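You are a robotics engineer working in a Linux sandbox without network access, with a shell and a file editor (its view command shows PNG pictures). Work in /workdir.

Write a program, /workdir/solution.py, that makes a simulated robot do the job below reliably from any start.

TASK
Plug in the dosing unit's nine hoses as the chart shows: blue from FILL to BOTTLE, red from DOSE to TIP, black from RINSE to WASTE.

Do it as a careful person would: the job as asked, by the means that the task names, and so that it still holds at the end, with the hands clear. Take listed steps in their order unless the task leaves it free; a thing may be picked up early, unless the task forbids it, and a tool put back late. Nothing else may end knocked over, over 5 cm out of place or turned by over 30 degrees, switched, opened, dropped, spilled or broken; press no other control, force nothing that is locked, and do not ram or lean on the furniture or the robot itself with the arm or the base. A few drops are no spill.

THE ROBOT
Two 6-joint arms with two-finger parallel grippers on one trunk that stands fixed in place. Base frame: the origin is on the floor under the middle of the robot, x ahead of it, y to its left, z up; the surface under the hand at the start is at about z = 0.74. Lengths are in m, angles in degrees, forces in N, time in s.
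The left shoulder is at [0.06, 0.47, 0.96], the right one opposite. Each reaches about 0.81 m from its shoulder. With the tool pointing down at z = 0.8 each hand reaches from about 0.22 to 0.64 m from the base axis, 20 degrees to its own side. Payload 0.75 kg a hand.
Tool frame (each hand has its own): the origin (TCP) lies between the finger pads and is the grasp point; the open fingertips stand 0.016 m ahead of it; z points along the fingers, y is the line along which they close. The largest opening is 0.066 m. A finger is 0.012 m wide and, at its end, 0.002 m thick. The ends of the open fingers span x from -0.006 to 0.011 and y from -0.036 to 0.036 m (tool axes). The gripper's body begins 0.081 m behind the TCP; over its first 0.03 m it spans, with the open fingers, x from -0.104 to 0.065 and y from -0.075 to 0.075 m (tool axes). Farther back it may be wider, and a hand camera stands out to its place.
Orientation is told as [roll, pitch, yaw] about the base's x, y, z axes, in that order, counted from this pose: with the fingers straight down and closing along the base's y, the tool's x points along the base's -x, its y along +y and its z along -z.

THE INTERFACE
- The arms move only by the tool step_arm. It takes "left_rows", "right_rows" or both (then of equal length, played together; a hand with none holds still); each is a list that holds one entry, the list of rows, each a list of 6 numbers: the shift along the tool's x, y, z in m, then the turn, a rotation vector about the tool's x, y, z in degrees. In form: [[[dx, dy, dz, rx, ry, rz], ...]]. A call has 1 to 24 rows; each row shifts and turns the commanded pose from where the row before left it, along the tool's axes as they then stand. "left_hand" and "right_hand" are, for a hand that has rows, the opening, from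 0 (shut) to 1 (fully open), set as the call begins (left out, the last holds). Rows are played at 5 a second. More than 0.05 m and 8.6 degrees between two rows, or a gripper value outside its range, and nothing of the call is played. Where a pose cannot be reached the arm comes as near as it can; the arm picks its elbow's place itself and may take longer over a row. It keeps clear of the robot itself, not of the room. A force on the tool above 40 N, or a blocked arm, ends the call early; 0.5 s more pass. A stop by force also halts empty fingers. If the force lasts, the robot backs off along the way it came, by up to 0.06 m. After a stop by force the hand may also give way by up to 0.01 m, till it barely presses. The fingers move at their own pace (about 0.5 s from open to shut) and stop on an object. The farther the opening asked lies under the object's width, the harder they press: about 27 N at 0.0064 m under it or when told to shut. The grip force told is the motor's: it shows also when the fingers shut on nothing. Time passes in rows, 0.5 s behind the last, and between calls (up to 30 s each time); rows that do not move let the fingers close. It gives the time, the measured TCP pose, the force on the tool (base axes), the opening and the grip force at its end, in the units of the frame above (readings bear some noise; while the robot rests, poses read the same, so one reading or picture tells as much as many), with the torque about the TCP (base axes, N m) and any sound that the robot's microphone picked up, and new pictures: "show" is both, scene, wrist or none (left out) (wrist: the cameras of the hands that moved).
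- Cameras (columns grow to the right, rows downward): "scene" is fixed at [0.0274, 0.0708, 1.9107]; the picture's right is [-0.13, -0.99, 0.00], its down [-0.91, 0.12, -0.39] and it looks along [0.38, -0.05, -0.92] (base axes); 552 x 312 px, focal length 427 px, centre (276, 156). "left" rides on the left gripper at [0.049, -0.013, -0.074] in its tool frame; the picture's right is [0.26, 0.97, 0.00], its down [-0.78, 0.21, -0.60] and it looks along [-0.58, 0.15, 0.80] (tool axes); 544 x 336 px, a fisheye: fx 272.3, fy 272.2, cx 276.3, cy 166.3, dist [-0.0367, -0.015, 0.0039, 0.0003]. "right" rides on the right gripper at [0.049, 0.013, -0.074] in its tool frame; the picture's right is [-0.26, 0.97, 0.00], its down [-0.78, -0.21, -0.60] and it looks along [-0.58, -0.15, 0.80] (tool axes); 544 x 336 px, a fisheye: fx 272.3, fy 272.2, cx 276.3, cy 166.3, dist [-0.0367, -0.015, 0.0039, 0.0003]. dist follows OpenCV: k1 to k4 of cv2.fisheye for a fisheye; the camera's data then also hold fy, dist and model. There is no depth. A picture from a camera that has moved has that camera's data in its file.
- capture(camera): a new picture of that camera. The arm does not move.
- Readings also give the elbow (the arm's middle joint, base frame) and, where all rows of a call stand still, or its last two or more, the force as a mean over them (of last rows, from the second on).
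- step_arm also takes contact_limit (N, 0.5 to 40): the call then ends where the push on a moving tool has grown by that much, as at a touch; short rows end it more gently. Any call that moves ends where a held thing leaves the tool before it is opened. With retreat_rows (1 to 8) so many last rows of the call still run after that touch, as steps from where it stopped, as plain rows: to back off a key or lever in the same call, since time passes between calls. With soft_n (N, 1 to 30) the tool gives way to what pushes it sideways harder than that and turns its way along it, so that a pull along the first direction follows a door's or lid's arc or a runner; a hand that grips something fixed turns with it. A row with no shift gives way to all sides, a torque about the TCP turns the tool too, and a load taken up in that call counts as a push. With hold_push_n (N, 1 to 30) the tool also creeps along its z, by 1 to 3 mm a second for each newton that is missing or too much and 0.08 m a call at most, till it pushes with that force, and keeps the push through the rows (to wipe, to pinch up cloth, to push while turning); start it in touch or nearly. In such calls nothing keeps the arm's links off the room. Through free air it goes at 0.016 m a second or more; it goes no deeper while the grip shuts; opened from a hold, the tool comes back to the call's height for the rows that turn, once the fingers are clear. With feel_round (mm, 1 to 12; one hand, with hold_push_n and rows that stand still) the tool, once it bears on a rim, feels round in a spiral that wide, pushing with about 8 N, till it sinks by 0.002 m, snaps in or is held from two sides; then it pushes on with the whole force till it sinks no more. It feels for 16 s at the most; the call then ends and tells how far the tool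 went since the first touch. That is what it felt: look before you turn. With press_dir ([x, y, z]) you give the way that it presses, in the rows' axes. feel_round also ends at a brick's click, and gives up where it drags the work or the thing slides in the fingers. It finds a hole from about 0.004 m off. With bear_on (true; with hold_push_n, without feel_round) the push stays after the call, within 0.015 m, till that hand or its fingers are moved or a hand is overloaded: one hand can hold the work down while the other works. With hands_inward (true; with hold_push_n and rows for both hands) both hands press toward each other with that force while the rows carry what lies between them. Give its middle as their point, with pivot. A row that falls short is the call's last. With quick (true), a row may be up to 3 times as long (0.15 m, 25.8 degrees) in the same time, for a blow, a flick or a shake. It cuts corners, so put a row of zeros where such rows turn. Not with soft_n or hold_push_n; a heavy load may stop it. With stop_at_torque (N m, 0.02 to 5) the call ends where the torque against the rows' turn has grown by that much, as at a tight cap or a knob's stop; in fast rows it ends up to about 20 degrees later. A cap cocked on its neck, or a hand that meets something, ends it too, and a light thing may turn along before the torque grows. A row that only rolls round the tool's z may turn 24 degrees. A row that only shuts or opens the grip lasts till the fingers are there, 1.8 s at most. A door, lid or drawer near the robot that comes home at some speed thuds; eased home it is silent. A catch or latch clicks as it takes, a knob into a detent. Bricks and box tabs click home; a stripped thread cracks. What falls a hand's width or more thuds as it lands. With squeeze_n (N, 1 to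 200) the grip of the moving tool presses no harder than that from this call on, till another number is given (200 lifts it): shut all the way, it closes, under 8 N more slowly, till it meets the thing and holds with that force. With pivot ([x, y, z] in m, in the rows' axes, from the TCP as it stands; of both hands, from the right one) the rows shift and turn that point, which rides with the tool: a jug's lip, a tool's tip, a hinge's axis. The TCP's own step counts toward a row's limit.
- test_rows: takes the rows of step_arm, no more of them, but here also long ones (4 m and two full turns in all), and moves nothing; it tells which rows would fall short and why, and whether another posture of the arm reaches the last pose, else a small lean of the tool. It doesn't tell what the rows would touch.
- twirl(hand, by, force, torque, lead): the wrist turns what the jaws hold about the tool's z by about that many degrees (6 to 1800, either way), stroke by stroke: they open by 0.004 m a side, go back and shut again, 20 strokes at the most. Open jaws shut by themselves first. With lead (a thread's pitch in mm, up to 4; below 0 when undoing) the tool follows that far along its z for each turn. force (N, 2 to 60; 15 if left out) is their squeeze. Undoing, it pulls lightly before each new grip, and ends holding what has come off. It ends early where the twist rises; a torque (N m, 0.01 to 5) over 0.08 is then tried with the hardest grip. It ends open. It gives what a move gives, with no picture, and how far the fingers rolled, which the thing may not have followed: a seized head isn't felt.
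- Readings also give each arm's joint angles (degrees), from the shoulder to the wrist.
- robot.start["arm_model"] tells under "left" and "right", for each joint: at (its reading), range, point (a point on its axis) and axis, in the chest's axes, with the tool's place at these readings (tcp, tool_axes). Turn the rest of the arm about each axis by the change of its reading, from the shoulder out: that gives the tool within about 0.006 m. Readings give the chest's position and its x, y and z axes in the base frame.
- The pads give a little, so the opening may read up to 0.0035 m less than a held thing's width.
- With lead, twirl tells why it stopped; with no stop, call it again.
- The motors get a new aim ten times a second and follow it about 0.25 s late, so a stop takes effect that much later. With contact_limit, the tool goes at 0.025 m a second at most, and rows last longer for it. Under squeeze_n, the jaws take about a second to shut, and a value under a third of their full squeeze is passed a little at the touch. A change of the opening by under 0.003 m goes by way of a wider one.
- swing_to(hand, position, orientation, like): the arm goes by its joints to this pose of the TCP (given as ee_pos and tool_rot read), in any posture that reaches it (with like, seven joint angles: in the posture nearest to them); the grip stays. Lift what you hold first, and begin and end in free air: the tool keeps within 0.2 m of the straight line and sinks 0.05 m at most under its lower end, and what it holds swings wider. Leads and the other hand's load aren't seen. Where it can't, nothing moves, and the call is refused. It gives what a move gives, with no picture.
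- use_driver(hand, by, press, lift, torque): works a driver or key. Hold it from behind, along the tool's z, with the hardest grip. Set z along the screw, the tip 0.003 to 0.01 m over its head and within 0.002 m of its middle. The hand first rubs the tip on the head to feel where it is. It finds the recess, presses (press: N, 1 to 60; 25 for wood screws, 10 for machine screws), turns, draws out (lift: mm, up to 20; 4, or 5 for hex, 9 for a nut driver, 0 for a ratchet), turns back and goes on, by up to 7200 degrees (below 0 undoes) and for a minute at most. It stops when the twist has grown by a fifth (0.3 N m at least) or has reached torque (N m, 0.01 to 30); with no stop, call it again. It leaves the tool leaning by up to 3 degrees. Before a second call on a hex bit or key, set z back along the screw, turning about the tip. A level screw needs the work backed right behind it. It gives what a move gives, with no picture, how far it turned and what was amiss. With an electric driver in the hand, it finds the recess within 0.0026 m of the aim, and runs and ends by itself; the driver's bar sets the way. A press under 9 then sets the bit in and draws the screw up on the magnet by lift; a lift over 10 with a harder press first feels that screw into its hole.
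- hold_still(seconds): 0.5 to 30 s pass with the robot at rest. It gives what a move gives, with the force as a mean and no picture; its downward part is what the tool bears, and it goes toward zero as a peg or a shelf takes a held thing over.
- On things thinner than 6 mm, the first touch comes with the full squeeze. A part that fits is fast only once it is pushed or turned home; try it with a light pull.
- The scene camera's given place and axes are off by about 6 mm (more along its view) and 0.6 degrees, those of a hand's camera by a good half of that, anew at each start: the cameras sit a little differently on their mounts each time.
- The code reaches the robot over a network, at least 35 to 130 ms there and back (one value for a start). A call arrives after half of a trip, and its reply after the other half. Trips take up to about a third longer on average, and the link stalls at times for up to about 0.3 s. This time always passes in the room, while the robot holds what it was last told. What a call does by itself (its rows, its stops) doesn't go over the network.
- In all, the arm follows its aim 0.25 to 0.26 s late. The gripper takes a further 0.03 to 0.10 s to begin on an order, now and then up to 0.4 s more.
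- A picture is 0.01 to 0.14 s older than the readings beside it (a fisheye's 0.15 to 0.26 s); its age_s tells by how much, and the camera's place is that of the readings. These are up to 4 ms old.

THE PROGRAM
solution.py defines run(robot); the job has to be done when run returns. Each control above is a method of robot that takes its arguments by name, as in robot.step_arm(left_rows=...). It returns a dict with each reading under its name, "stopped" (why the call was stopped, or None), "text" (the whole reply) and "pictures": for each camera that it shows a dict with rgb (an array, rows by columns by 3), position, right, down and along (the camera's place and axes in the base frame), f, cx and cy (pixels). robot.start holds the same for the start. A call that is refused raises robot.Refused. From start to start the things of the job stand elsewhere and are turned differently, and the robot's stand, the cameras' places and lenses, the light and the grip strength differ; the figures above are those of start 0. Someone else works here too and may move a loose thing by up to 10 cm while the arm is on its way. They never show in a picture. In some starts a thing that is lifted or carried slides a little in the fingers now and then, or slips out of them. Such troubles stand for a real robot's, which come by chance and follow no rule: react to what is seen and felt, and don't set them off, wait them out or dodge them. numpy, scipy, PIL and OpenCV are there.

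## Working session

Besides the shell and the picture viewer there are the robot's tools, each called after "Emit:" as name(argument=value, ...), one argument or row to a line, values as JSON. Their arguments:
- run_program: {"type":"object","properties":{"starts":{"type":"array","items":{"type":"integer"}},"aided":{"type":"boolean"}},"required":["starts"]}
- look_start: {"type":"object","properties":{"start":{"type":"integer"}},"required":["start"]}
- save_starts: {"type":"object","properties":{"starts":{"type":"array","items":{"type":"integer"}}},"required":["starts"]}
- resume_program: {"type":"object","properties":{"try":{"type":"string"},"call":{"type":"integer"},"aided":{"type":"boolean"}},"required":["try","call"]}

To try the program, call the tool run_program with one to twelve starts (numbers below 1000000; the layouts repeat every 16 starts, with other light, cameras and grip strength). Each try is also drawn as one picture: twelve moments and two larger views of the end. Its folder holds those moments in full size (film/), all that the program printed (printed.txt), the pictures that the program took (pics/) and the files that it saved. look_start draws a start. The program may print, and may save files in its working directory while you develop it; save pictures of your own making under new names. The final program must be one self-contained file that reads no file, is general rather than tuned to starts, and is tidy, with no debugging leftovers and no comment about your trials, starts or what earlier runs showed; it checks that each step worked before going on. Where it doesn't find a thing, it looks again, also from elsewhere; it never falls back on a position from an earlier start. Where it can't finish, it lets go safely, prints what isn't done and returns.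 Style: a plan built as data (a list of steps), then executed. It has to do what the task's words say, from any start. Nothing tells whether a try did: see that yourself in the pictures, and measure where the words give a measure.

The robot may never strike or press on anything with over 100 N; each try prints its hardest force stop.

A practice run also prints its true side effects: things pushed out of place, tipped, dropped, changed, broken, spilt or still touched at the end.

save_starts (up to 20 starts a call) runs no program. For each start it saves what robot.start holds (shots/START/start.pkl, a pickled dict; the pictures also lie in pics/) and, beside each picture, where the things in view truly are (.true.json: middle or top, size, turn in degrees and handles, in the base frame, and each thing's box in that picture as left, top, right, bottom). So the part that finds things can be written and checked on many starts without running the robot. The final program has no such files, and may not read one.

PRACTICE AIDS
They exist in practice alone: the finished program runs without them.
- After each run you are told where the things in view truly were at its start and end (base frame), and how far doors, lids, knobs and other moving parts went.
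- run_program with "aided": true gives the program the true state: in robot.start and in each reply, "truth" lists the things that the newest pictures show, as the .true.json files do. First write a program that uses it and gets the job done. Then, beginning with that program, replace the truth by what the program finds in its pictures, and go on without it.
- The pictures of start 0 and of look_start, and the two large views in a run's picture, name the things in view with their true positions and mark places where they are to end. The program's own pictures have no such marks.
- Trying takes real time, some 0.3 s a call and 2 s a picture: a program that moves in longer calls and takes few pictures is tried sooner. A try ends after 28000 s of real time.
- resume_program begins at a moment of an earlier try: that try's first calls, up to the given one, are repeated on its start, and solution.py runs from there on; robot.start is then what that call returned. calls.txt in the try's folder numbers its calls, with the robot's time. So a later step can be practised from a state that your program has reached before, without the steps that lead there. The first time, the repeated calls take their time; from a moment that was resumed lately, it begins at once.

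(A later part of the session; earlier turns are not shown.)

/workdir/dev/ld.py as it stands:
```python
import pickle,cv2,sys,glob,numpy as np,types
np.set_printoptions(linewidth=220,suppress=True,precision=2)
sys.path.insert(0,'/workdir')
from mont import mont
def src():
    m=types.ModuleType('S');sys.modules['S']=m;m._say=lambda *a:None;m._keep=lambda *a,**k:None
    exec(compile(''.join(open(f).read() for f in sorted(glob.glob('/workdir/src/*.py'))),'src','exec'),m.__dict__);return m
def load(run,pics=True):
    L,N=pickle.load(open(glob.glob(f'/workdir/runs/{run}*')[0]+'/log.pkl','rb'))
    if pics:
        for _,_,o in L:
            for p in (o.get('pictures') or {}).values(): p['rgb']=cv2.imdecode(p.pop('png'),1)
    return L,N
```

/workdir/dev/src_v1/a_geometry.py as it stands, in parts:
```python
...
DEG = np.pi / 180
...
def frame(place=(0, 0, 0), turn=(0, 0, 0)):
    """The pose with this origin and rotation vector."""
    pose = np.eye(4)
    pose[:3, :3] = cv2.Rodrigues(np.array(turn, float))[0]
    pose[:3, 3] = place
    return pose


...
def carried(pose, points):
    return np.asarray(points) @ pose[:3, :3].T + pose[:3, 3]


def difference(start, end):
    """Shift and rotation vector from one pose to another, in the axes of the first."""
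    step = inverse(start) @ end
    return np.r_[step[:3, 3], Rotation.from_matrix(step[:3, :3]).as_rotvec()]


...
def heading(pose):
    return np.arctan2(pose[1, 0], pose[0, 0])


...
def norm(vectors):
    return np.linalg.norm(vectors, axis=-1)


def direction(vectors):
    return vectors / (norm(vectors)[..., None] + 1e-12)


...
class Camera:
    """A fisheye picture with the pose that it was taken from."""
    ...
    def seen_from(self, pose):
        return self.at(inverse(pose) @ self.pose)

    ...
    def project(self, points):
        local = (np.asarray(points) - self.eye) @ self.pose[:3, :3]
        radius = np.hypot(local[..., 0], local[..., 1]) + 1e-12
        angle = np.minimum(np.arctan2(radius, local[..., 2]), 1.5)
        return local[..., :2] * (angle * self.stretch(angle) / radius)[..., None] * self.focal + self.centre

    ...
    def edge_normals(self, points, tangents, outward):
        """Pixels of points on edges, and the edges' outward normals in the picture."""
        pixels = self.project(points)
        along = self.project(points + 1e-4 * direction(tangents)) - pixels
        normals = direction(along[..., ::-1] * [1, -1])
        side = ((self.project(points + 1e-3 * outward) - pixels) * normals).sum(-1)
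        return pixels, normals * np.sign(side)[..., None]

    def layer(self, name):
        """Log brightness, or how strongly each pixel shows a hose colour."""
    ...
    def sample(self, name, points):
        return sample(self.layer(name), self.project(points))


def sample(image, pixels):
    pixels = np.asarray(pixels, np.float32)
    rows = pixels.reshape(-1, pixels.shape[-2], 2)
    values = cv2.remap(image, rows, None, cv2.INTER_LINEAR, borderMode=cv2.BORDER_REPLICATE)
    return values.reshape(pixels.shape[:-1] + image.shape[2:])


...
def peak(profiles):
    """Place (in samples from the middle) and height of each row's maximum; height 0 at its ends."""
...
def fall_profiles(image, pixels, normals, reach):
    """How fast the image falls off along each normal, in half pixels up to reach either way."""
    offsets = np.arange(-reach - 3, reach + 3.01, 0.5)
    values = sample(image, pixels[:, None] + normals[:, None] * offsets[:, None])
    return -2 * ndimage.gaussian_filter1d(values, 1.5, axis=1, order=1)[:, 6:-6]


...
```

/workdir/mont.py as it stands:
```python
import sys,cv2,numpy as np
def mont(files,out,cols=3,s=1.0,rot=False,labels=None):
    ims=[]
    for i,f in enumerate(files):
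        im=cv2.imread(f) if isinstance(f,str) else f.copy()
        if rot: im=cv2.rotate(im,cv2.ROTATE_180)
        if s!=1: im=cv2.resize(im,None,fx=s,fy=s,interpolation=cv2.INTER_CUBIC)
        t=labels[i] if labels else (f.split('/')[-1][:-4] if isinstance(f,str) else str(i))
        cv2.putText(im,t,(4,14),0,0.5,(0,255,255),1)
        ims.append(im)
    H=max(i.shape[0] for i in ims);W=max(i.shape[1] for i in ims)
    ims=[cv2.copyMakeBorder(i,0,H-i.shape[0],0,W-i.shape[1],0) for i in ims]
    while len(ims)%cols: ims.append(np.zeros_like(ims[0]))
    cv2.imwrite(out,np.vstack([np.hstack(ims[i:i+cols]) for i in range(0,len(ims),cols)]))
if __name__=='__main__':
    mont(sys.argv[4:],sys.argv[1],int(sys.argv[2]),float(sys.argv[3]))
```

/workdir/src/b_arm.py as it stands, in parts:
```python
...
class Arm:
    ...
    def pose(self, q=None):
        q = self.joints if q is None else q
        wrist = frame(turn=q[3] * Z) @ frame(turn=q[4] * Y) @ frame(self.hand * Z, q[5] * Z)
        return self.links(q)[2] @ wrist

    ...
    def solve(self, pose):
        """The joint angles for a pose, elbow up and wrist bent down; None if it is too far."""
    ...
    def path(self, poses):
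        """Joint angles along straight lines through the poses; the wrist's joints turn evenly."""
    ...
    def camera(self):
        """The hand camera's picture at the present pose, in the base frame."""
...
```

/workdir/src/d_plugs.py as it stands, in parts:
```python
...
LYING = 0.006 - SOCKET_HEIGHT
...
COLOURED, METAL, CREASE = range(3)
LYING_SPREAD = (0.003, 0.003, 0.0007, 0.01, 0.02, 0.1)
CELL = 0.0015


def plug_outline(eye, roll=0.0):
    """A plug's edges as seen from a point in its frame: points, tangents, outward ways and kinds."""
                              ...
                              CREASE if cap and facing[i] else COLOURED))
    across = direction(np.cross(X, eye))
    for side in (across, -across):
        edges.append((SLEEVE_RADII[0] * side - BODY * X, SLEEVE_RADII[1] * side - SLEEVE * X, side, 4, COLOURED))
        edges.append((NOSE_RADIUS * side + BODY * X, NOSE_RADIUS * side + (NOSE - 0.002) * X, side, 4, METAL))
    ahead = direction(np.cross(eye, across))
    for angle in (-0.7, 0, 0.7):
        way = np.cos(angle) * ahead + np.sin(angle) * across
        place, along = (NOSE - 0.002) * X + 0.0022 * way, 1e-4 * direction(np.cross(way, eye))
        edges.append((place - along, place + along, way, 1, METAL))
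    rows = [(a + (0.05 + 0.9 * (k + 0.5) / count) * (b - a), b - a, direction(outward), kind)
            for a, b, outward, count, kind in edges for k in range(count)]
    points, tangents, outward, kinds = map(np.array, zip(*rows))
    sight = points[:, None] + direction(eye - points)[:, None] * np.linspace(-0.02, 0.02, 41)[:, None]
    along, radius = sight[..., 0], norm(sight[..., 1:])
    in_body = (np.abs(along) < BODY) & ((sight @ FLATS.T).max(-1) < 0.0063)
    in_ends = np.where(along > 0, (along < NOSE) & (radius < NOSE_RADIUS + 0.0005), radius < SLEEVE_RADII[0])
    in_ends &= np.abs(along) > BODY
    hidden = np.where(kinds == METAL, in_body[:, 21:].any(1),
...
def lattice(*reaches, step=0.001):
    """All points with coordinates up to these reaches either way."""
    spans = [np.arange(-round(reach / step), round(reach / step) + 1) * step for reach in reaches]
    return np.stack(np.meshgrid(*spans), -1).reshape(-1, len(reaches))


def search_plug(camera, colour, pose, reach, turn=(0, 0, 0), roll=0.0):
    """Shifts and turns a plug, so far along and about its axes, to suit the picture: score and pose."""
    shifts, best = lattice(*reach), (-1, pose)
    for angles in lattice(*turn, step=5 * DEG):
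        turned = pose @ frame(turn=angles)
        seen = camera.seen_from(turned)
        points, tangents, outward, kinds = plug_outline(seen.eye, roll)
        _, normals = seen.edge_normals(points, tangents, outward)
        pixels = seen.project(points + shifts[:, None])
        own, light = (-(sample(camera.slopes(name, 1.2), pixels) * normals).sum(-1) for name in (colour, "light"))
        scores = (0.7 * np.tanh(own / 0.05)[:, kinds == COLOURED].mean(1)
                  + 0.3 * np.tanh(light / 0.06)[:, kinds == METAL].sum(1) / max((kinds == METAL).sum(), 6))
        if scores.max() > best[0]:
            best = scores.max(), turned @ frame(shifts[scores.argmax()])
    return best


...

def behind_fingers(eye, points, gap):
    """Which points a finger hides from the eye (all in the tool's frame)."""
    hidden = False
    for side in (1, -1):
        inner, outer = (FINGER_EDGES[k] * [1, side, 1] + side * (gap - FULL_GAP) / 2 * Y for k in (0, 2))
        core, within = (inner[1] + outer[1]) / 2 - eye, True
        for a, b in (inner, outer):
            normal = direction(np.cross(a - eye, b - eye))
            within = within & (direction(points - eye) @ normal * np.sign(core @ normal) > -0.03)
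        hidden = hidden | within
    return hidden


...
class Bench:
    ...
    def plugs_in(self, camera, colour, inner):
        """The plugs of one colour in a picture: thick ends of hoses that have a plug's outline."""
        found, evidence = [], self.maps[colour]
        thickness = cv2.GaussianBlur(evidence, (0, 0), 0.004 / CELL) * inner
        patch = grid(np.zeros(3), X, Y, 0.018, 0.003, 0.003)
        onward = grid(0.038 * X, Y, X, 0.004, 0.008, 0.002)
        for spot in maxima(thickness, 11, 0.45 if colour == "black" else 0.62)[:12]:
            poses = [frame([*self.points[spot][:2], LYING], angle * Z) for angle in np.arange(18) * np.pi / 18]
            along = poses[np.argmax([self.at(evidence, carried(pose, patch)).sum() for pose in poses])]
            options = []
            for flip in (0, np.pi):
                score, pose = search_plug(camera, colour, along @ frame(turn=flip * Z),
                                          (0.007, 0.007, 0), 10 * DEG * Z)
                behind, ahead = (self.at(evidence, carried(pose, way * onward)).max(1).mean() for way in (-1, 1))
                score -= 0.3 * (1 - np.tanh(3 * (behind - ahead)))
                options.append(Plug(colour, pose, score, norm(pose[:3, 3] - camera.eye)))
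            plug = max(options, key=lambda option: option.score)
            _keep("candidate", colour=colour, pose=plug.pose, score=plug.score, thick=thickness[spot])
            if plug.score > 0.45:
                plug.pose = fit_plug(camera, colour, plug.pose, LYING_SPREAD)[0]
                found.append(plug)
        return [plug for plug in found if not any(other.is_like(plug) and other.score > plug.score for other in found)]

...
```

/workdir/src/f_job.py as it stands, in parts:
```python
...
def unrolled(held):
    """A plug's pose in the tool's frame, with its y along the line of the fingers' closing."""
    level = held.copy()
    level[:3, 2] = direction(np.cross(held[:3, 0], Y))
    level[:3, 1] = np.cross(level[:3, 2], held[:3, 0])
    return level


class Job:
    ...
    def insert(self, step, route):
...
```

View /workdir/v/a.png

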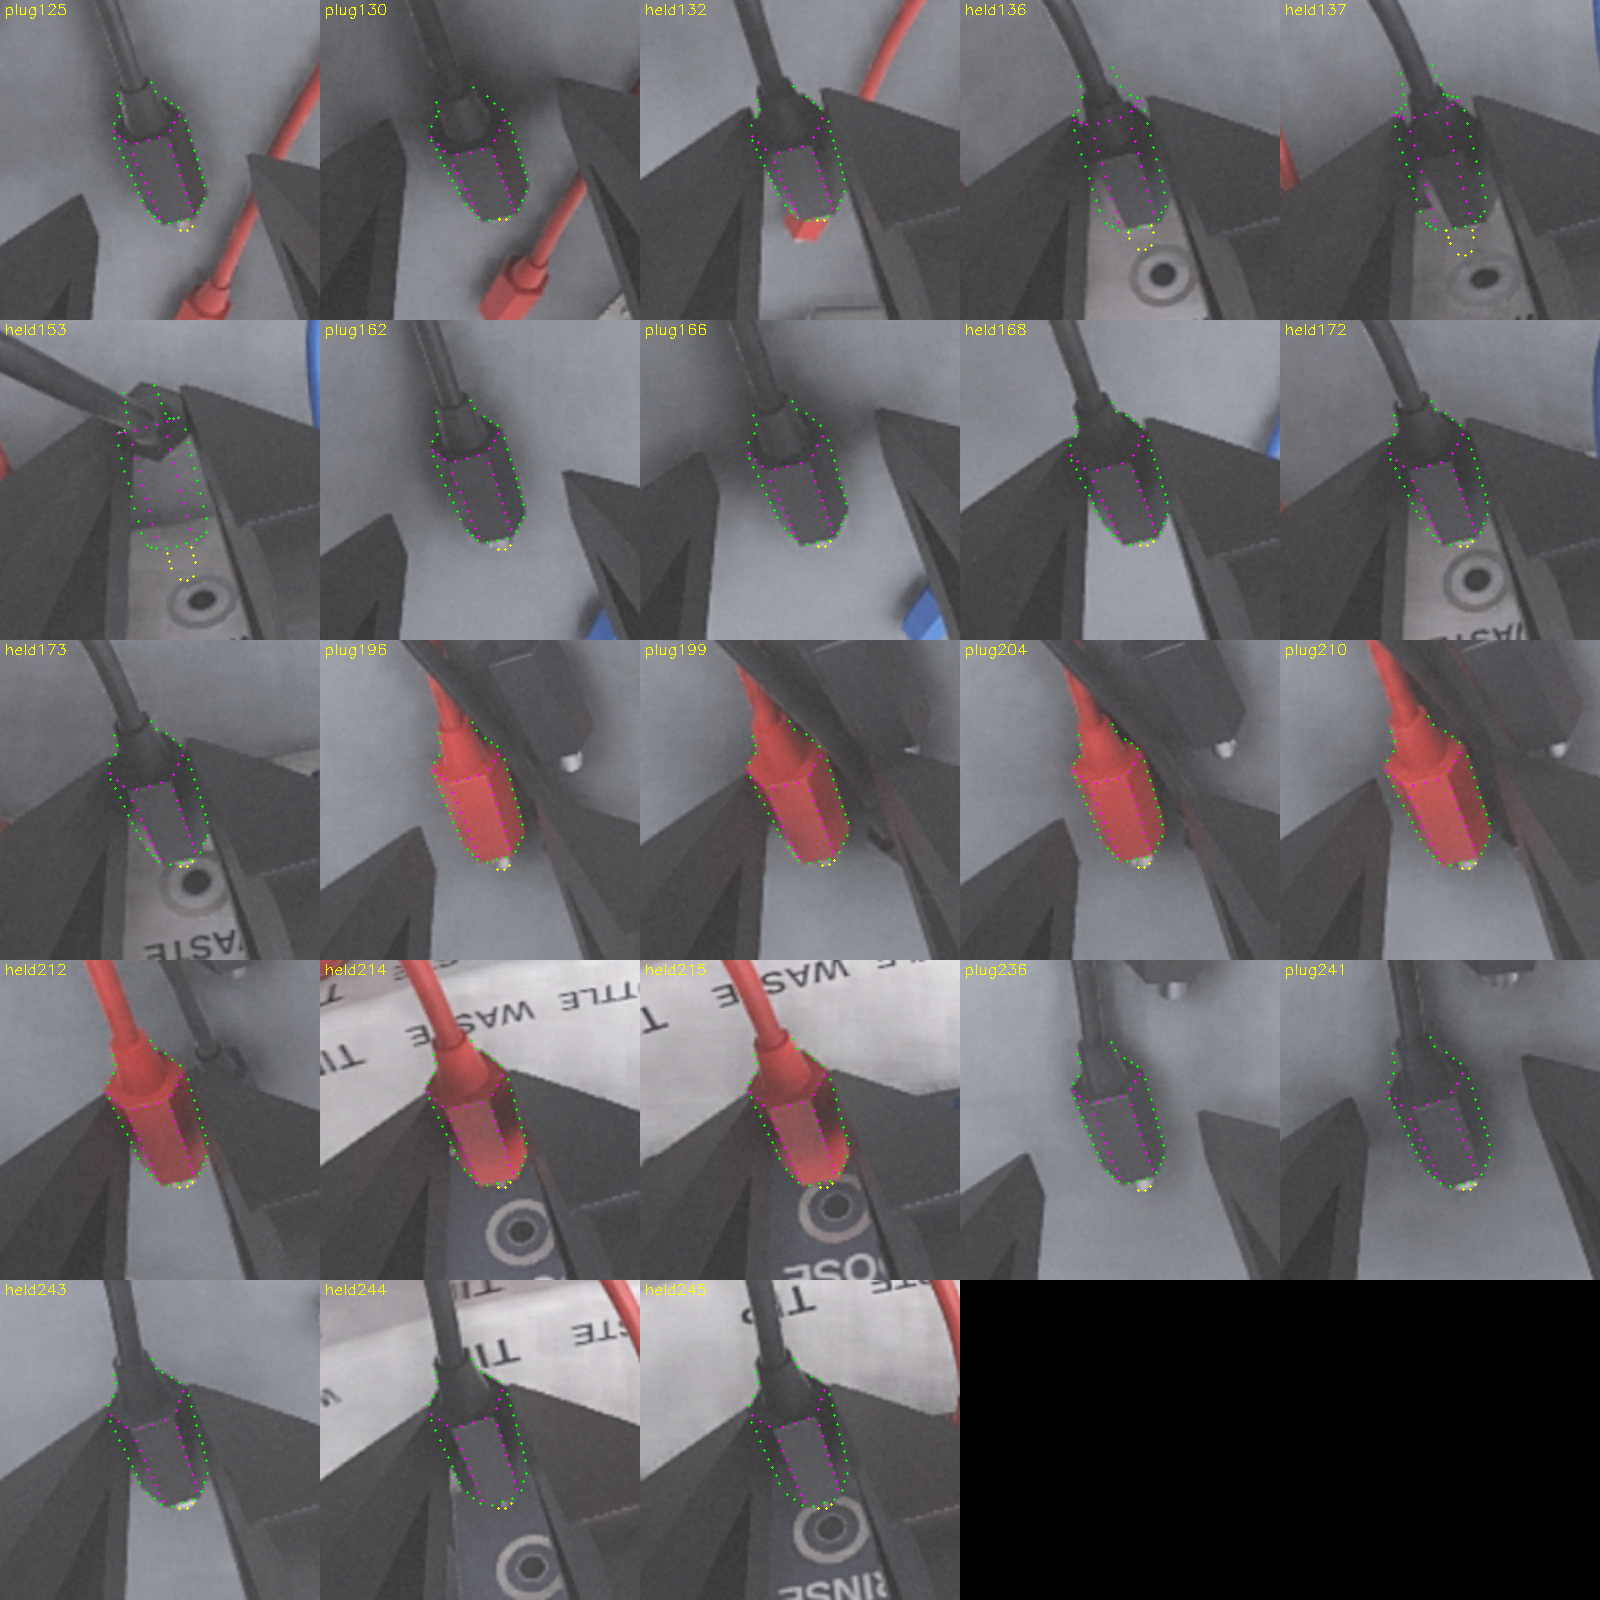

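```bash
cd /workdir; cp -r src dev/src_v2; python3 - <<'E'
import re
s=open('src/d_plugs.py').read()
a=s.index('def search_plug'); b=s.index('def behind_fingers')
new='''def search_plug(camera, colour, pose, reach, turn=(0, 0, 0), roll=0.0, weights=(0.7, 0.3, 0)):
    """Shifts and turns a plug, so far along and about its axes, to suit the picture: score and pose."""
    shifts, best = lattice(*reach), (-1, pose)
    for angles in lattice(*turn, step=5 * DEG):
        turned = pose @ frame(turn=angles)
        seen = camera.seen_from(turned)
        points, tangents, outward, kinds = plug_outline(seen.eye, roll)
        _, normals = seen.edge_normals(points, tangents, outward)
        pixels = seen.project(points + (shifts @ pose[:3, :3].T @ turned[:3, :3])[:, None])
        own, light = (-(sample(camera.slopes(name, 1.2), pixels) * normals).sum(-1) for name in (colour, "light"))
        support = np.tanh(np.choose(kinds, [own / 0.05, light / 0.06, np.abs(light) / 0.04]))
        scores = support @ (weights / np.bincount(kinds, minlength=3).clip(6))[kinds]
        if scores.max() > best[0]:
            best = scores.max(), pose @ frame(shifts[scores.argmax()], angles)
    return best


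def fit_plug(camera, colour, pose, spread, roll=0.0):
    """Refines a plug's pose on its edges; spread tells how far it may be off along and about its axes."""
    change, prior = np.zeros(6), np.diag(1 / np.square(spread))
    for reach in (3, 2, 1.5):
        seen = camera.seen_from(pose @ frame(change[:3], change[3:]))
        points, tangents, outward, kinds = plug_outline(seen.eye, roll)
        pixels, normals = seen.edge_normals(points, tangents, outward)
        own, light = (fall_profiles(camera.layer(name), pixels, normals, reach) for name in (colour, "light"))
        offsets, strength = peak(np.choose(kinds[:, None], [own, light, np.abs(light)]))
        slopes = np.array([((seen.project(carried(frame(step[:3], step[3:]), points)) - pixels) * normals).sum(1)
                           for step in 1e-5 * np.eye(6)]).T / 1e-5
        wanted = offsets / 2 + slopes @ change
        for _ in range(5):
            weighted = slopes.T * (strength > 0.02) / (0.5 + (wanted - slopes @ change) ** 2 * 2 / reach)
            change = np.linalg.solve(weighted @ slopes + prior, weighted @ wanted)
    return pose @ frame(change[:3], change[3:])


'''
s=s[:a]+new+s[b:]
s=s.replace("LYING_SPREAD = (0.003, 0.003, 0.0007, 0.01, 0.02, 0.1)","LYING_SPREAD = (0.003, 0.003, 1e-5, 0.05, 0.02, 0.1)")
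s=s.replace("plug.pose = fit_plug(camera, colour, plug.pose, LYING_SPREAD)[0]","plug.pose = level(fit_plug(camera, colour, plug.pose, LYING_SPREAD))")
s=s.replace('''def behind_fingers''','''def level(pose):
    """A plug's pose laid flat on the table."""
    return frame([*pose[:2, 3], LYING], heading(pose) * Z)


def behind_fingers''')
open('src/d_plugs.py','w').write(s)
E
cat > t24.py <<'E'
import sys;sys.path.insert(0,'dev')
from ld import *
S=src();DEG=S.DEG
W=tuple(map(float,sys.argv[1].split(',')))
data=pickle.load(open('v/held.pkl','rb')) if len(sys.argv)<3 else None
if data is None:
    data=[]
    for run in ('014_start2','014_start5','014_start16','014_start18'):
        L,N=load(run);first=False
        for kind,call,k in N:
            if kind=='plug': first=True
            if kind=='held':
                o=L[call][2];p=dict(o['pictures'][k['side']])
                data.append((run,call,first,p,k,o[k['side']+'_finger_gap']));first=False
    pickle.dump(data,open('v/held.pkl','wb'))
for run,call,first,p,k,gap in data:
    cam=S.Camera(p,k['pose']);c=k['colour']
    rolls=np.radians([0] if gap>0.0127 else [30] if gap<0.0118 else [-17,17])
    if first:
        sc,ref,roll=max(((*S.search_plug(cam,c,k['prior'],(0.006,0.001,0),(0,5*DEG,0),r,W),r) for r in rolls),key=lambda f:f[0])
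        ref=S.unrolled(S.fit_plug(cam,c,ref,(0.002,0.0005,0.0004,0.1,0.04,0.01),roll))
        print(run,call,c,'first %.2f'%sc,ref[:3,3]*1000,S.difference(k['prior'],ref)*([1000]*3+[57.3]*3))
    near,wide=(max(((*S.search_plug(cam,c,ref,reach,turn*DEG*S.Y,r,W),r) for r in rolls),key=lambda f:f[0]) for reach,turn in (((0,0,0),0),((0.008,0,0.005),25)))
    print('     ',call,'%.2f %.2f'%(near[0],wide[0]),(S.difference(ref,wide[1])*([1000]*3+[57.3]*3))[[0,2,4]],'<<<' if wide[0]>near[0]+0.06 else '')
E
python3 t24.py 0.6,0.05,0.35 x
```

```text
014_start2 34 blue first 0.86 [-2.1  -0.4  13.05] [ 0.35 -0.4   0.08  0.   -0.91 -0.07]
      34 0.86 0.89 [ 1.  0. -5.] 
      38 0.84 0.84 [0. 0. 0.] 
      39 0.86 0.86 [0. 0. 0.] 
014_start2 64 blue first 0.79 [-2.27 -0.38 13.26] [ 1.12 -0.38 -0.06  0.    0.04  0.06]
      64 0.79 0.80 [-1.  1.  0.] 
      65 0.84 0.86 [-2.  1.  0.] 
      66 0.84 0.86 [-1.  1.  0.] 
014_start2 97 red first 0.74 [ 1.76  1.02 12.63] [-2.08  1.02 -0.37  0.01  2.29  0.26]
      97 0.76 0.81 [ 3. -2. -0.] 
      101 0.72 0.79 [ 4. -3. -0.] <<<
      102 0.73 0.81 [ 4. -2. -5.] <<<
014_start2 152 black first 0.52 [ 2.21  0.99 10.73] [ 0.8   0.99 -0.36 -0.02  7.61 -0.34]
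      152 0.53 0.61 [ 3. -2. -5.] <<<
      155 0.39 0.54 [ 5. -3. -5.] <<<
      156 0.33 0.48 [ 5. -3. -5.] <<<
014_start2 183 red first 0.80 [-1.73  0.29 12.08] [ 5.54  0.29  0.28 -0.   -2.13  0.21]
      183 0.84 0.84 [ 0.  0. -0.] 
      184 0.74 0.74 [-1.  1. -0.] 
      185 0.75 0.75 [ 0.  0. -0.] 
014_start5 36 blue first 0.68 [-4.7  -0.3  14.54] [ 1.27 -0.3  -0.49 -0.   -0.63  0.42]
      36 0.71 0.72 [ 2. -1. -5.] 
      40 0.73 0.77 [ 8. -1. 25.] 
      41 0.72 0.77 [ 8. -1. 25.] 
014_start5 79 blue first 0.66 [-3.04  0.19 13.01] [ 0.92  0.19  0.28 -0.03  6.44 -0.45]
      79 0.70 0.73 [0. 1. 5.] 
      80 0.70 0.74 [-1.  1.  5.] 
      81 0.71 0.76 [-1.  1.  5.] 
014_start5 128 red first 0.74 [-1.57  0.32 11.88] [-0.63  0.32 -0.17 -0.    0.2  -0.87]
      128 0.77 0.77 [-0. -0.  0.] 
      132 0.69 0.69 [ 1. -1.  0.] 
      133 0.70 0.70 [-0. -0.  0.] 
014_start5 160 black first 0.64 [-0.07  0.42 12.58] [ 1.08  0.42 -0.15  0.    0.44  0.33]
      160 0.69 0.69 [ 0.  0. -0.] 
      164 0.54 0.54 [ 0.  0. -0.] 
      165 0.48 0.48 [ 0.  0. -0.] 
014_start5 192 red first 0.87 [ 2.11  0.54 10.86] [ 0.26  0.54  0.14 -0.    0.38 -0.37]
      192 0.87 0.87 [ 0. -0. -0.] 
      193 0.74 0.79 [ 0. -1. -5.] 
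      194 0.74 0.77 [ 0. -1. -5.] 
014_start16 35 blue first 0.74 [-4.21 -0.29 13.94] [ 2.39 -0.29 -0.08  0.01 -1.62 -0.68]
      35 0.73 0.75 [ 1.  0. -5.] 
      39 0.78 0.78 [ 0.  0. -0.] 
      40 0.76 0.76 [ 6. -0. 20.] 
014_start16 66 blue first 0.74 [-0.84 -0.32 12.63] [ 1.28 -0.32 -0.01  0.   -0.02 -0.07]
      66 0.78 0.79 [ 2. -1.  0.] 
      67 0.83 0.83 [0. 0. 0.] 
      68 0.83 0.83 [0. 0. 0.] 
014_start16 101 red first 0.70 [-0.81  0.56 12.8 ] [ 1.02  0.56 -0.26  0.    0.55  0.08]
      101 0.69 0.71 [ 1. -0. -5.] 
      105 0.75 0.75 [ 0. -0.  0.] 
      106 0.75 0.75 [ 0. -0.  0.] 
014_start16 132 black first 0.46 [-4.19  0.25 13.97] [ 1.94  0.25 -0.26 -0.01  2.53 -0.39]
      132 0.52 0.53 [ 1. -1.  0.] 
      136 0.40 0.50 [-8. -1. 25.] <<<
      137 0.38 0.41 [ 4. -3.  0.] 
      153 0.02 0.42 [-1. -5. 25.] <<<
014_start16 168 black first 0.58 [-1.16  0.54 12.28] [ 0.86  0.54 -0.3   0.    1.44  0.13]
      168 0.63 0.63 [ 0.  0. -0.] 
      172 0.54 0.54 [ 0.  0. -0.] 
      173 0.47 0.48 [ 1. -1. -0.] 
014_start16 212 red first 0.80 [ 0.63  0.32 13.71] [2.17 0.32 0.27 0.   1.36 0.2 ]
      212 0.81 0.81 [0. 0. 0.] 
      214 0.81 0.81 [ 1. -1.  0.] 
      215 0.80 0.80 [0. 0. 0.] 
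014_start16 243 black first 0.57 [ 0.21  0.39 12.18] [ 0.44  0.39  0.1  -0.    0.69 -0.22]
      243 0.55 0.55 [ 2. -1.  0.] 
      244 0.53 0.55 [ 1. -1.  0.] 
      245 0.49 0.52 [ 2. -2.  0.] 
014_start18 34 blue first 0.80 [-0.87 -0.49 12.25] [ 0.08 -0.49  0.11 -0.   -0.74  0.75]
      34 0.81 0.83 [ 1. -0. -5.] 
      38 0.72 0.72 [ 0.  0. -0.] 
      39 0.74 0.74 [ 0.  0. -0.] 
014_start18 66 blue first 0.81 [-1.61 -0.38 12.16] [ 1.42 -0.38  0.15  0.    0.06  0.16]
      66 0.84 0.84 [ 0. -0. -0.] 
      67 0.71 0.73 [ 1. -0. -0.] 
      68 0.73 0.73 [ 7.  0. 20.] 
014_start18 98 red first 0.73 [1.22 1.11 9.92] [-1.68  1.11 -0.48 -0.01  2.2  -0.42]
      98 0.72 0.73 [1. 0. 0.] 
      102 0.66 0.66 [-0.  0.  0.] 
      103 0.68 0.72 [ 8.  1. 25.] 
014_start18 150 black first 0.58 [2.94 1.18 9.91] [-3.01  1.18 -0.25 -0.    3.9  -0.15]
      150 0.58 0.64 [ 2. -1.  0.] 
      154 0.41 0.49 [ 3. -2.  0.] <<<
      155 0.34 0.45 [-6.  1. 25.] <<<
014_start18 185 red first 0.77 [ 0.29  0.31 13.71] [ 2.09  0.31  0.26  0.01 -1.56 -0.54]
      185 0.84 0.84 [ 0. -0. -0.] 
      186 0.83 0.83 [ 0. -0. -0.] 
      187 0.82 0.82 [ 0. -0. -0.] 
```

```bash
cd /workdir; python3 - <<'E'
s=open('src/d_plugs.py').read()
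a=s.index('def search_plug'); b=s.index('def fit_plug')
new='''def search_plug(camera, colour, pose, reach, turn=(0, 0, 0), roll=0.0, weights=(1, 3, 0)):
    """Shifts and turns a plug, so far along and about its axes, to suit the picture: score and pose."""
    shifts, best, usual = lattice(*reach), (-9, pose), None
    for angles in sorted(lattice(*turn, step=5 * DEG), key=norm):
        turned = pose @ frame(turn=angles)
        seen = camera.seen_from(turned)
        points, tangents, outward, kinds = plug_outline(seen.eye, roll)
        middles, normals = seen.edge_normals(points, tangents, outward)
        lengths = norm(seen.project(points + tangents) - middles) * np.take(weights, kinds)
        usual = usual or lengths.sum()
        pixels = seen.project(points + (shifts @ pose[:3, :3].T @ turned[:3, :3])[:, None])
        own, light = (-(sample(camera.slopes(name, 1.2), pixels) * normals).sum(-1) for name in (colour, "light"))
        support = np.tanh(np.choose(kinds, [own / 0.05, light / 0.06, np.abs(light) / 0.04]))
        scores = (support - CHANCE) @ lengths / usual + CHANCE
        if scores.max() > best[0]:
            best = scores.max(), pose @ frame(shifts[scores.argmax()], angles)
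    return best


'''
s=s[:a]+new+s[b:]
s=s.replace("rows = [(a + (0.05 + 0.9 * (k + 0.5) / count) * (b - a), b - a, direction(outward), kind)","rows = [(a + (0.05 + 0.9 * (k + 0.5) / count) * (b - a), (b - a) / count, direction(outward), kind)")
s=s.replace("1e-4 * direction(np.cross(way, eye))","0.0008 * direction(np.cross(way, eye))")
s=s.replace("CELL = 0.0015\n","CELL = 0.0015\nCHANCE = 0.4\n")
open('src/d_plugs.py','w').write(s)
s=open('t24.py').read()
s=s.replace("(0.006,0.001,0),(0,5*DEG,0),r,W)","(0.006,0,0.004),(0,0,0),r,W)").replace("k['prior'],(0.006","k['prior']@S.frame([0,0.00042*(1 if k['side']=='right' else -1),0]),(0.006")
s=s.replace("print('     ',call,","print('     ',call,c,").replace("        print(run,call,c,'first","        0 and print(run,call,c,'first")
s=s.replace("    print('     ',call,c,","    (wide[0]>near[0]+0.03) and print('     ',call,c,")
open('t24.py','w').write(s)
E
for ch in 0.3 0.45 0.6; do sed -i "s/^CHANCE = .*/CHANCE = $ch/" src/d_plugs.py; echo $ch; python3 t24.py 1,0.5,1; done
```

```text
0.3
      34 blue 0.89 0.94 [ 1. -0. -5.] 
      155 black 0.54 0.57 [ 3. -2.  0.] 
      156 black 0.48 0.54 [ 3. -2.  0.] 
      184 red 0.73 0.77 [  0.   0. -10.] 
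      79 blue 0.59 0.70 [-1.  0. 10.] <<<
      80 blue 0.57 0.70 [-1.  0. 10.] <<<
      81 blue 0.58 0.71 [-1.  0. 10.] <<<
      192 red 0.91 1.00 [ 2. -1. -5.] <<<
      193 red 0.78 0.95 [  0.   0. -10.] <<<
      194 red 0.78 0.92 [  1.  -1. -10.] <<<
      153 black 0.08 0.40 [-3. -3. 25.] <<<
      244 black 0.56 0.59 [ 2. -2.  0.] 
      245 black 0.54 0.58 [ 2. -2.  0.] 
0.45
      34 blue 0.89 0.93 [ 1. -0. -5.] 
      155 black 0.54 0.57 [ 3. -2.  0.] 
      156 black 0.48 0.54 [ 3. -2.  0.] 
      79 blue 0.59 0.73 [-1.  0. 10.] <<<
      80 blue 0.57 0.73 [-1.  0. 10.] <<<
      81 blue 0.58 0.74 [-1.  0. 10.] <<<
      192 red 0.91 0.96 [ 2. -1. -5.] 
      193 red 0.78 0.89 [  0.   0. -10.] <<<
      194 red 0.78 0.87 [  1.  -1. -10.] <<<
      153 black 0.08 0.45 [-3. -3. 25.] <<<
      244 black 0.56 0.59 [ 2. -2.  0.] 
      245 black 0.54 0.58 [ 2. -2.  0.] 
0.6
      34 blue 0.89 0.92 [ 1. -0. -5.] 
      155 black 0.54 0.57 [ 3. -2.  0.] 
      156 black 0.48 0.54 [ 3. -2.  0.] 
      79 blue 0.59 0.75 [-1.  0. 10.] <<<
      80 blue 0.57 0.75 [-1.  0. 10.] <<<
      81 blue 0.58 0.77 [-1.  0. 10.] <<<
      193 red 0.78 0.84 [-1.  0. -5.] <<<
      194 red 0.78 0.82 [ 1. -0. -5.] 
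      136 black 0.47 0.55 [-8. -1. 25.] <<<
      137 black 0.44 0.51 [-8. -1. 25.] <<<
      153 black 0.08 0.51 [-3. -3. 25.] <<<
      244 black 0.56 0.59 [ 2. -2.  0.] 
      245 black 0.54 0.58 [ 2. -2.  0.] 
      155 black 0.49 0.53 [-1. -2. 10.] 
```

```bash
cd /workdir; sed -i "s/^CHANCE = .*/CHANCE = 0.4/" src/d_plugs.py; cat > t25.py <<'E'
import sys;sys.path.insert(0,'dev')
from ld import *
S=src();DEG=S.DEG;W=(1,.5,1)
data=pickle.load(open('v/held.pkl','rb'))
def draw(cam,pose,roll,zoom=3,half=60):
    pts,_,_,kinds=S.plug_outline(cam.seen_from(pose).eye,roll);px=cam.project(S.carried(pose,pts));c=np.int32(cam.project(pose[:3,3]))
    im=np.uint8(255*(cam.picture['rgb'][...,::-1]/255.)**.7);im=cv2.copyMakeBorder(im,half,half,half,half,0)[c[1]:c[1]+2*half,c[0]:c[0]+2*half]
    im=cv2.resize(im,None,fx=zoom,fy=zoom,interpolation=cv2.INTER_CUBIC)
    for q,kk in zip(px,kinds): cv2.circle(im,tuple(np.int32((q-c+half+.5)*zoom)),1,[(0,255,0),(0,255,255),(255,0,255)][kk],-1)
    return im
ims=[];lab=[]
for run,call,first,p,k,gap in data:
    cam=S.Camera(p,k['pose']);c=k['colour']
    rolls=np.radians([0] if gap>0.0127 else [30] if gap<0.0118 else [-17,17])
    if first: held=k['prior']@S.frame([0,0.00042*(1 if k['side']=='right' else -1),0])
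    near,wide=(max(((*S.search_plug(cam,c,held,reach,turn*DEG*S.Y,r,W),r) for r in rolls),key=lambda f:f[0]) for reach,turn in (((0.004*first,0,0),0),((0.008,0,0.005),25)))
    slid=wide[0]>near[0]+(0.04 if first else 0.08)
    _,start,roll=wide if slid else near
    fit=S.unrolled(S.fit_plug(cam,c,start,(0.001,0.0002,0.001 if slid else 0.0004,0.1,0.04,0.005),roll))
    print(run,call,c,'%.2f %.2f'%(near[0],wide[0]),'SLID'*int(slid),fit[:3,3]*1000,'nose',S.carried(fit,S.NOSE*S.X)*1000,(S.difference(held,fit)*([1000]*3+[57.3]*3))[[0,2,4]],roll)
    held=fit
    if (run[9:],call) in [('5',79),('5',81),('5',192),('5',193),('5',194),('2',152),('2',156),('16',153),('16',137),('2',97),('18',150),('18',155)]: ims.append(draw(cam,fit,roll));lab.append(run[9:]+' '+str(call))
mont(ims,'v/a.png',4,1,labels=lab)
E
python3 t25.py
```

```text
014_start2 34 blue 0.90 0.93  [-1.91 -0.45 12.8 ] nose [-22.18  -0.45  19.95] [ 0.07  0.25 -0.45] 0.0
014_start2 38 blue 0.87 0.87  [-1.65 -0.53 12.56] nose [-21.89  -0.59  19.83] [-0.32  0.15  0.34] 0.0
014_start2 39 blue 0.88 0.88  [-1.61 -0.54 12.45] nose [-21.83  -0.66  19.74] [-0.08  0.09  0.07] 0.0
014_start2 64 blue 0.80 0.82  [-2.21 -0.4  13.17] nose [-22.41  -0.39  20.52] [1.03 0.   0.07] 0.0
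014_start2 65 blue 0.85 0.88  [-2.23 -0.37 13.05] nose [-22.48  -0.3   20.26] [-0.02  0.11 -0.42] 0.0
014_start2 66 blue 0.86 0.88  [-2.19 -0.36 12.94] nose [-22.49  -0.25  20.03] [-0.07  0.1  -0.31] 0.0
014_start2 97 red 0.57 0.85 SLID [-2.06  0.39 18.75] nose [-22.25   0.51  26.15] [ 3.62 -4.79 -0.11] 0.0
014_start2 101 red 0.82 0.82  [-1.85  0.45 18.67] nose [-22.03   0.6   26.1 ] [-0.22  0.    0.08] 0.0
014_start2 102 red 0.83 0.83  [-1.73  0.48 18.46] nose [-21.9    0.69  25.9 ] [-0.19  0.16  0.05] 0.0
014_start2 152 black 0.46 0.68 SLID [-1.93  0.28 17.54] nose [-22.1    0.19  24.96] [ 7.01 -5.36  0.29] 0.0
014_start2 155 black 0.57 0.58  [-1.75  0.28 17.39] nose [-21.95   0.18  24.74] [-0.22  0.09 -0.19] 0.0
014_start2 156 black 0.51 0.55  [-1.68  0.28 17.45] nose [-21.85   0.18  24.91] [-0.04 -0.08  0.29] 0.0
014_start2 183 red 0.75 0.84 SLID [-0.35  0.49 10.11] nose [-20.69   0.48  17.1 ] [ 3.57  1.65 -1.16] 0.5235987755982988
014_start2 184 red 0.73 0.75  [-0.12  0.49  9.78] nose [-20.51   0.49  16.59] [-0.33  0.24 -0.5 ] 0.5235987755982988
014_start2 185 red 0.74 0.74  [0.03 0.52 9.6 ] nose [-20.35   0.5   16.47] [-0.2   0.12  0.15] 0.5235987755982988
014_start5 36 blue 0.73 0.73  [-4.52 -0.36 14.34] nose [-24.77  -0.27  21.56] [ 1.04 -0.36 -0.24] 0.0
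014_start5 40 blue 0.75 0.75  [-4.36 -0.28 14.4 ] nose [-24.62  -0.26  21.6 ] [-0.13 -0.11 -0.06] 0.0
014_start5 41 blue 0.72 0.74  [-4.44 -0.31 14.44] nose [-24.71  -0.35  21.59] [ 0.08 -0.02 -0.16] 0.0
014_start5 79 blue 0.53 0.71 SLID [-1.9  -0.36  9.94] nose [-20.07  -0.31  21.43] [-1.23  2.76 11.9 ] 0.0
014_start5 80 blue 0.79 0.79  [-1.66 -0.34  9.92] nose [-19.77  -0.24  21.5 ] [-0.21 -0.11  0.28] 0.0
014_start5 81 blue 0.79 0.79  [-1.66 -0.31  9.96] nose [-19.77  -0.18  21.56] [ 0.03 -0.04  0.04] 0.0
014_start5 128 red 0.80 0.81  [-1.34  0.4  11.65] nose [-22.26   0.25  16.63] [-0.91  0.    0.86] 0.0
014_start5 132 red 0.70 0.71  [-1.34  0.57 11.62] nose [-22.29   0.48  16.48] [-0.01  0.03 -0.34] 0.0
014_start5 133 red 0.72 0.73  [-1.24  0.58 11.6 ] nose [-22.19   0.55  16.4 ] [-0.11 -0.   -0.14] 0.0
014_start5 160 black 0.73 0.73  [-0.07  0.43 12.57] nose [-20.25   0.48  19.99] [ 1.07 -0.14  0.34] 0.0
014_start5 164 black 0.58 0.58  [-0.07  0.4  12.77] nose [-20.4    0.46  19.77] [ 0.06 -0.18 -1.18] 0.0
014_start5 165 black 0.53 0.53  [ 0.01  0.4  12.67] nose [-20.32   0.48  19.65] [-0.11  0.07 -0.06] 0.0
014_start5 192 red 0.90 0.98 SLID [ 0.74  0.3  12.97] nose [-19.6    0.19  19.95] [ 2.26 -1.37 -0.9 ] 0.29670597283903605
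014_start5 193 red 0.79 0.82  [ 1.08  0.37 12.6 ] nose [-19.26   0.24  19.56] [-0.45  0.24 -0.07] 0.29670597283903605
014_start5 194 red 0.79 0.80  [ 1.31  0.37 12.14] nose [-18.92   0.14  19.42] [-0.36  0.36  0.9 ] 0.29670597283903605
014_start16 35 blue 0.76 0.78  [-3.88 -0.34 13.53] nose [-24.16  -0.46  20.67] [ 1.94  0.19 -0.74] 0.0
014_start16 39 blue 0.80 0.80  [-3.69 -0.3  13.34] nose [-23.99  -0.5   20.4 ] [-0.25  0.12 -0.22] 0.0
014_start16 40 blue 0.78 0.78  [-3.66 -0.33 13.24] nose [-23.96  -0.55  20.3 ] [-0.06  0.09  0.01] 0.0
014_start16 66 blue 0.82 0.82  [-0.86 -0.33 12.64] nose [-21.06  -0.35  20.  ] [ 1.3  -0.01 -0.01] 0.0
014_start16 67 blue 0.86 0.86  [-0.74 -0.33 12.6 ] nose [-20.96  -0.3   19.91] [-0.12  0.   -0.14] 0.0
014_start16 68 blue 0.85 0.85  [-0.78 -0.3  12.67] nose [-21.05  -0.28  19.83] [ 0.05 -0.05 -0.4 ] 0.0
014_start16 101 red 0.72 0.74  [-0.9   0.51 12.93] nose [-21.06   0.52  20.4 ] [ 1.14 -0.35  0.48] 0.0
014_start16 105 red 0.77 0.77  [-1.11  0.47 13.23] nose [-21.29   0.49  20.64] [ 0.3  -0.21 -0.16] 0.0
014_start16 106 red 0.77 0.77  [-1.13  0.45 13.25] nose [-21.3    0.48  20.7 ] [ 0.03 -0.02  0.11] 0.0
014_start16 132 black 0.54 0.56  [-4.05  0.3  13.82] nose [-23.92   0.25  22.03] [ 1.76 -0.17  2.69] 0.0
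014_start16 136 black 0.47 0.47  [-4.12  0.31 14.  ] nose [-24.02   0.24  22.14] [ 0.14 -0.13 -0.19] 0.0
014_start16 137 black 0.44 0.46  [-4.34  0.4  14.37] nose [-24.18   0.33  22.66] [ 0.34 -0.27  0.41] 0.0
014_start16 153 black 0.12 0.47 SLID [-0.61  0.46 15.64] nose [-15.34   0.34  31.3 ] [-2.95 -2.61 24.08] 0.5235987755982988
014_start16 168 black 0.67 0.68  [-1.22  0.48 12.37] nose [-21.23   0.5   20.25] [ 0.94 -0.36  1.49] 0.0
014_start16 172 black 0.59 0.59  [-1.22  0.46 12.48] nose [-21.32   0.48  20.12] [ 0.03 -0.1  -0.7 ] 0.0
014_start16 173 black 0.52 0.54  [-1.32  0.43 12.63] nose [-21.44   0.47  20.22] [ 0.15 -0.11 -0.13] 0.0
014_start16 212 red 0.83 0.83  [ 0.63  0.33 13.7 ] nose [-19.38   0.38  21.56] [2.16 0.27 1.35] 0.0
014_start16 214 red 0.83 0.83  [ 0.83  0.34 13.52] nose [-19.26   0.3   21.17] [-0.25  0.09 -0.59] 0.0
014_start16 215 red 0.84 0.84  [ 0.87  0.33 13.43] nose [-19.24   0.26  21.02] [-0.07  0.07 -0.19] 0.0
014_start16 243 black 0.58 0.58  [ 0.26  0.37 12.22] nose [-19.9    0.35  19.7 ] [0.41 0.05 0.27] 0.0
014_start16 244 black 0.56 0.59  [ 0.21  0.37 12.42] nose [-19.96   0.33  19.85] [ 0.11 -0.17 -0.15] 0.0
014_start16 245 black 0.56 0.58  [ 0.14  0.33 12.49] nose [-20.02   0.25  19.97] [ 0.1  -0.04  0.14] 0.0
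014_start18 34 blue 0.83 0.86  [-0.86 -0.45 12.28] nose [-21.17  -0.35  19.32] [ 0.08  0.08 -0.96] 0.0
014_start18 38 blue 0.75 0.75  [-0.74 -0.46 12.12] nose [-21.    -0.38  19.33] [-0.16  0.12  0.48] 0.0
014_start18 39 blue 0.78 0.78  [-0.63 -0.46 12.02] nose [-20.93  -0.43  19.12] [-0.13  0.05 -0.32] 0.0
014_start18 66 blue 0.85 0.85  [-1.63 -0.4  12.19] nose [-21.8   -0.38  19.63] [1.45 0.12 0.07] -0.29670597283903605
014_start18 67 blue 0.69 0.71  [-1.86 -0.25 11.73] nose [-21.96  -0.3   19.34] [0.06 0.51 0.5 ] 0.5235987755982988
014_start18 68 blue 0.72 0.73  [-1.58 -0.29 11.43] nose [-21.76  -0.38  18.85] [-0.36  0.18 -0.54] 0.5235987755982988
014_start18 98 red 0.60 0.78 SLID [-1.59  0.52 13.79] nose [-21.7    0.48  21.4 ] [ 2.29 -3.14  0.54] 0.0
014_start18 102 red 0.71 0.72  [-1.35  0.52 13.7 ] nose [-21.5    0.46  21.19] [-0.26 -0.   -0.33] 0.0
014_start18 103 red 0.74 0.74  [-1.36  0.52 13.72] nose [-21.49   0.44  21.28] [ 0.02 -0.02  0.19] 0.0
014_start18 150 black 0.39 0.72 SLID [-1.33  0.42 16.09] nose [-21.44   0.37  23.69] [ 3.15 -4.55  0.34] 0.0
014_start18 154 black 0.57 0.58  [-1.15  0.46 15.92] nose [-21.27   0.4   23.5 ] [-0.22  0.09 -0.08] 0.0
014_start18 155 black 0.50 0.51  [-1.11  0.46 15.84] nose [-21.24   0.4   23.36] [-0.07  0.07 -0.13] 0.0
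014_start18 185 red 0.83 0.85  [ 0.37  0.37 13.6 ] nose [-20.02   0.26  20.43] [ 1.98  0.33 -1.47] 0.5235987755982988
014_start18 186 red 0.83 0.83  [ 0.58  0.46 13.29] nose [-19.74   0.22  20.31] [-0.3   0.23  0.56] 0.5235987755982988
014_start18 187 red 0.83 0.83  [ 0.73  0.43 13.08] nose [-19.57   0.12  20.18] [-0.21  0.15  0.21] 0.5235987755982988
```

View /workdir/v/a.png

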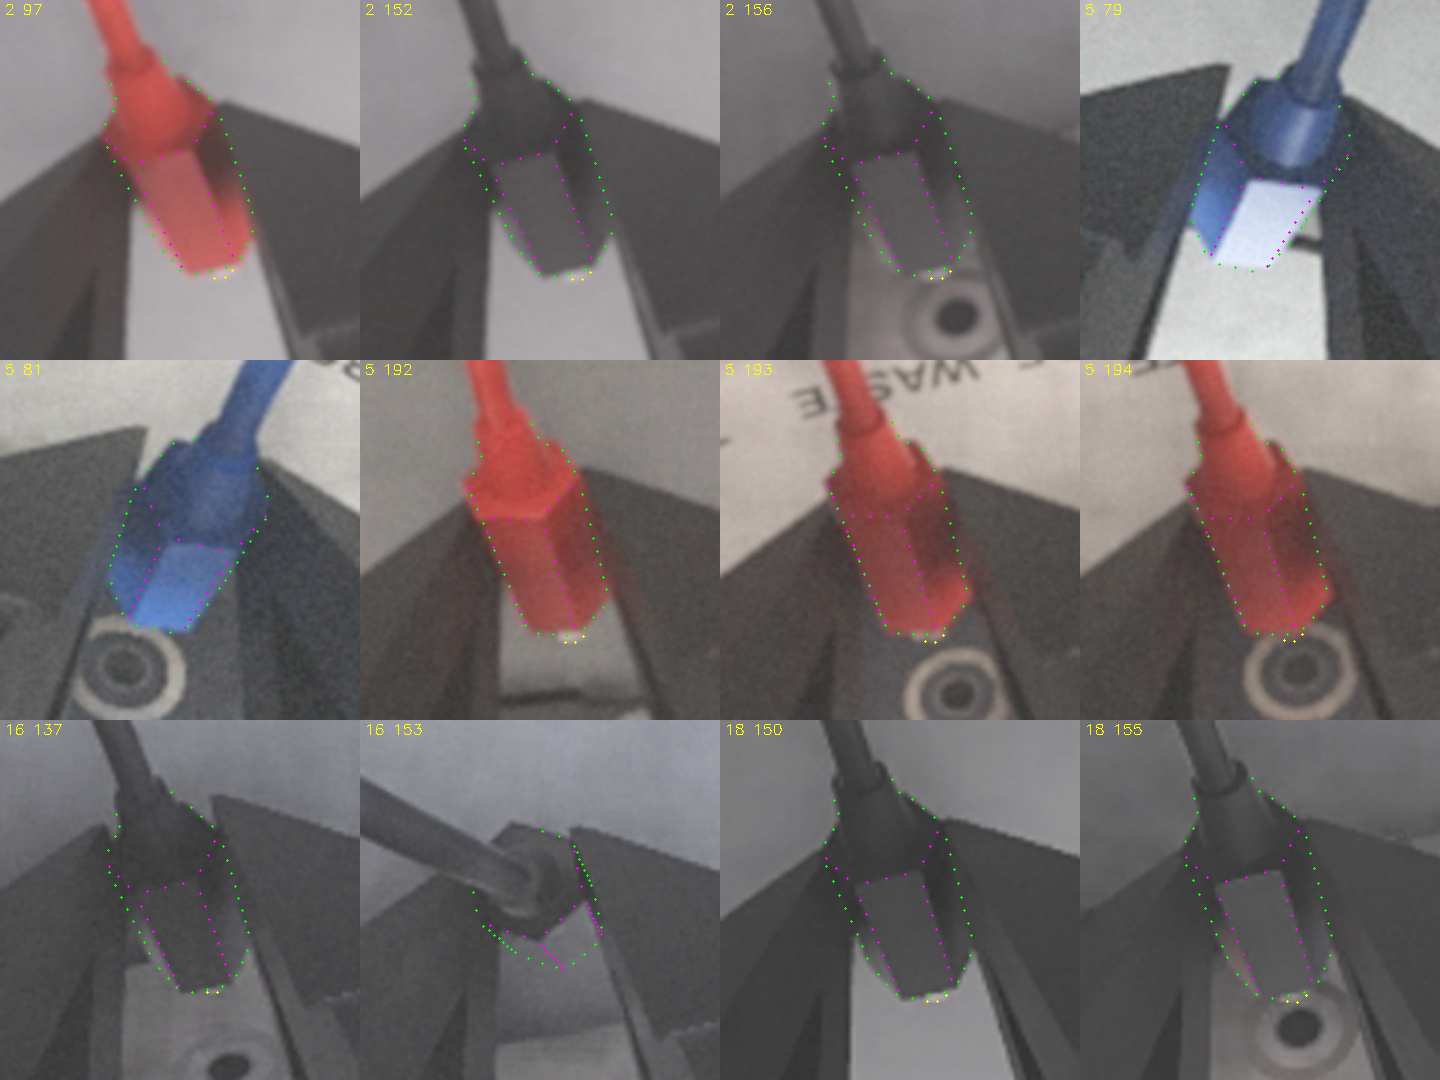

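```bash
cd /workdir; python3 - <<'E'
import sys;sys.path.insert(0,'dev')
from ld import *
S=src();ims=[];lab=[]
for run,calls in (('014_start16',(22,89)),('014_start2',(22,87))):
    L,N=load(run)
    looks=[(c,k) for kind,c,k in N if kind=='look' and k['side']=='right']
    for c,k in looks[:1]+[x for x in looks if x[0]==calls[1]]:
        p=dict(L[c][2]['pictures']['right']);cam=S.Camera(p,k['pose']);im=np.ascontiguousarray(p['rgb'][...,::-1])
        for col,pose,sc in k['plugs']:
            a,b=np.int32(cam.project(S.carried(pose,[[0,0,0],[.03,0,0]])));cv2.arrowedLine(im,tuple(a),tuple(b),(0,255,0),1)
        print(run,c,[(col,(pose[:2,3]*1000).round(),round(sc,2)) for col,pose,sc in k['plugs'] if pose[1,3]<0 and col=='red'])
        ims.append(im);lab.append(f'{run} {c}')
mont(ims,'v/a.png',2,1.2,labels=lab)
E
```

```text
014_start16 22 [('red', array([-189., -455.]), np.float64(0.98)), ('red', array([ -89., -228.]), np.float64(0.99)), ('red', array([  46., -415.]), np.float64(0.55))]
014_start16 89 [('red', array([ -83., -228.]), np.float64(0.71)), ('red', array([  47., -414.]), np.float64(0.99)), ('red', array([-189., -455.]), np.float64(0.97)), ('red', array([ 150., -243.]), np.float64(0.96))]
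014_start2 22 [('red', array([ -73., -255.]), np.float64(0.98))]
014_start2 87 [('red', array([ -69., -259.]), np.float64(0.69)), ('red', array([ -61., -443.]), np.float64(0.98)), ('red', array([ 170., -497.]), np.float64(0.87)), ('red', array([ 159., -305.]), np.float64(0.93))]
```

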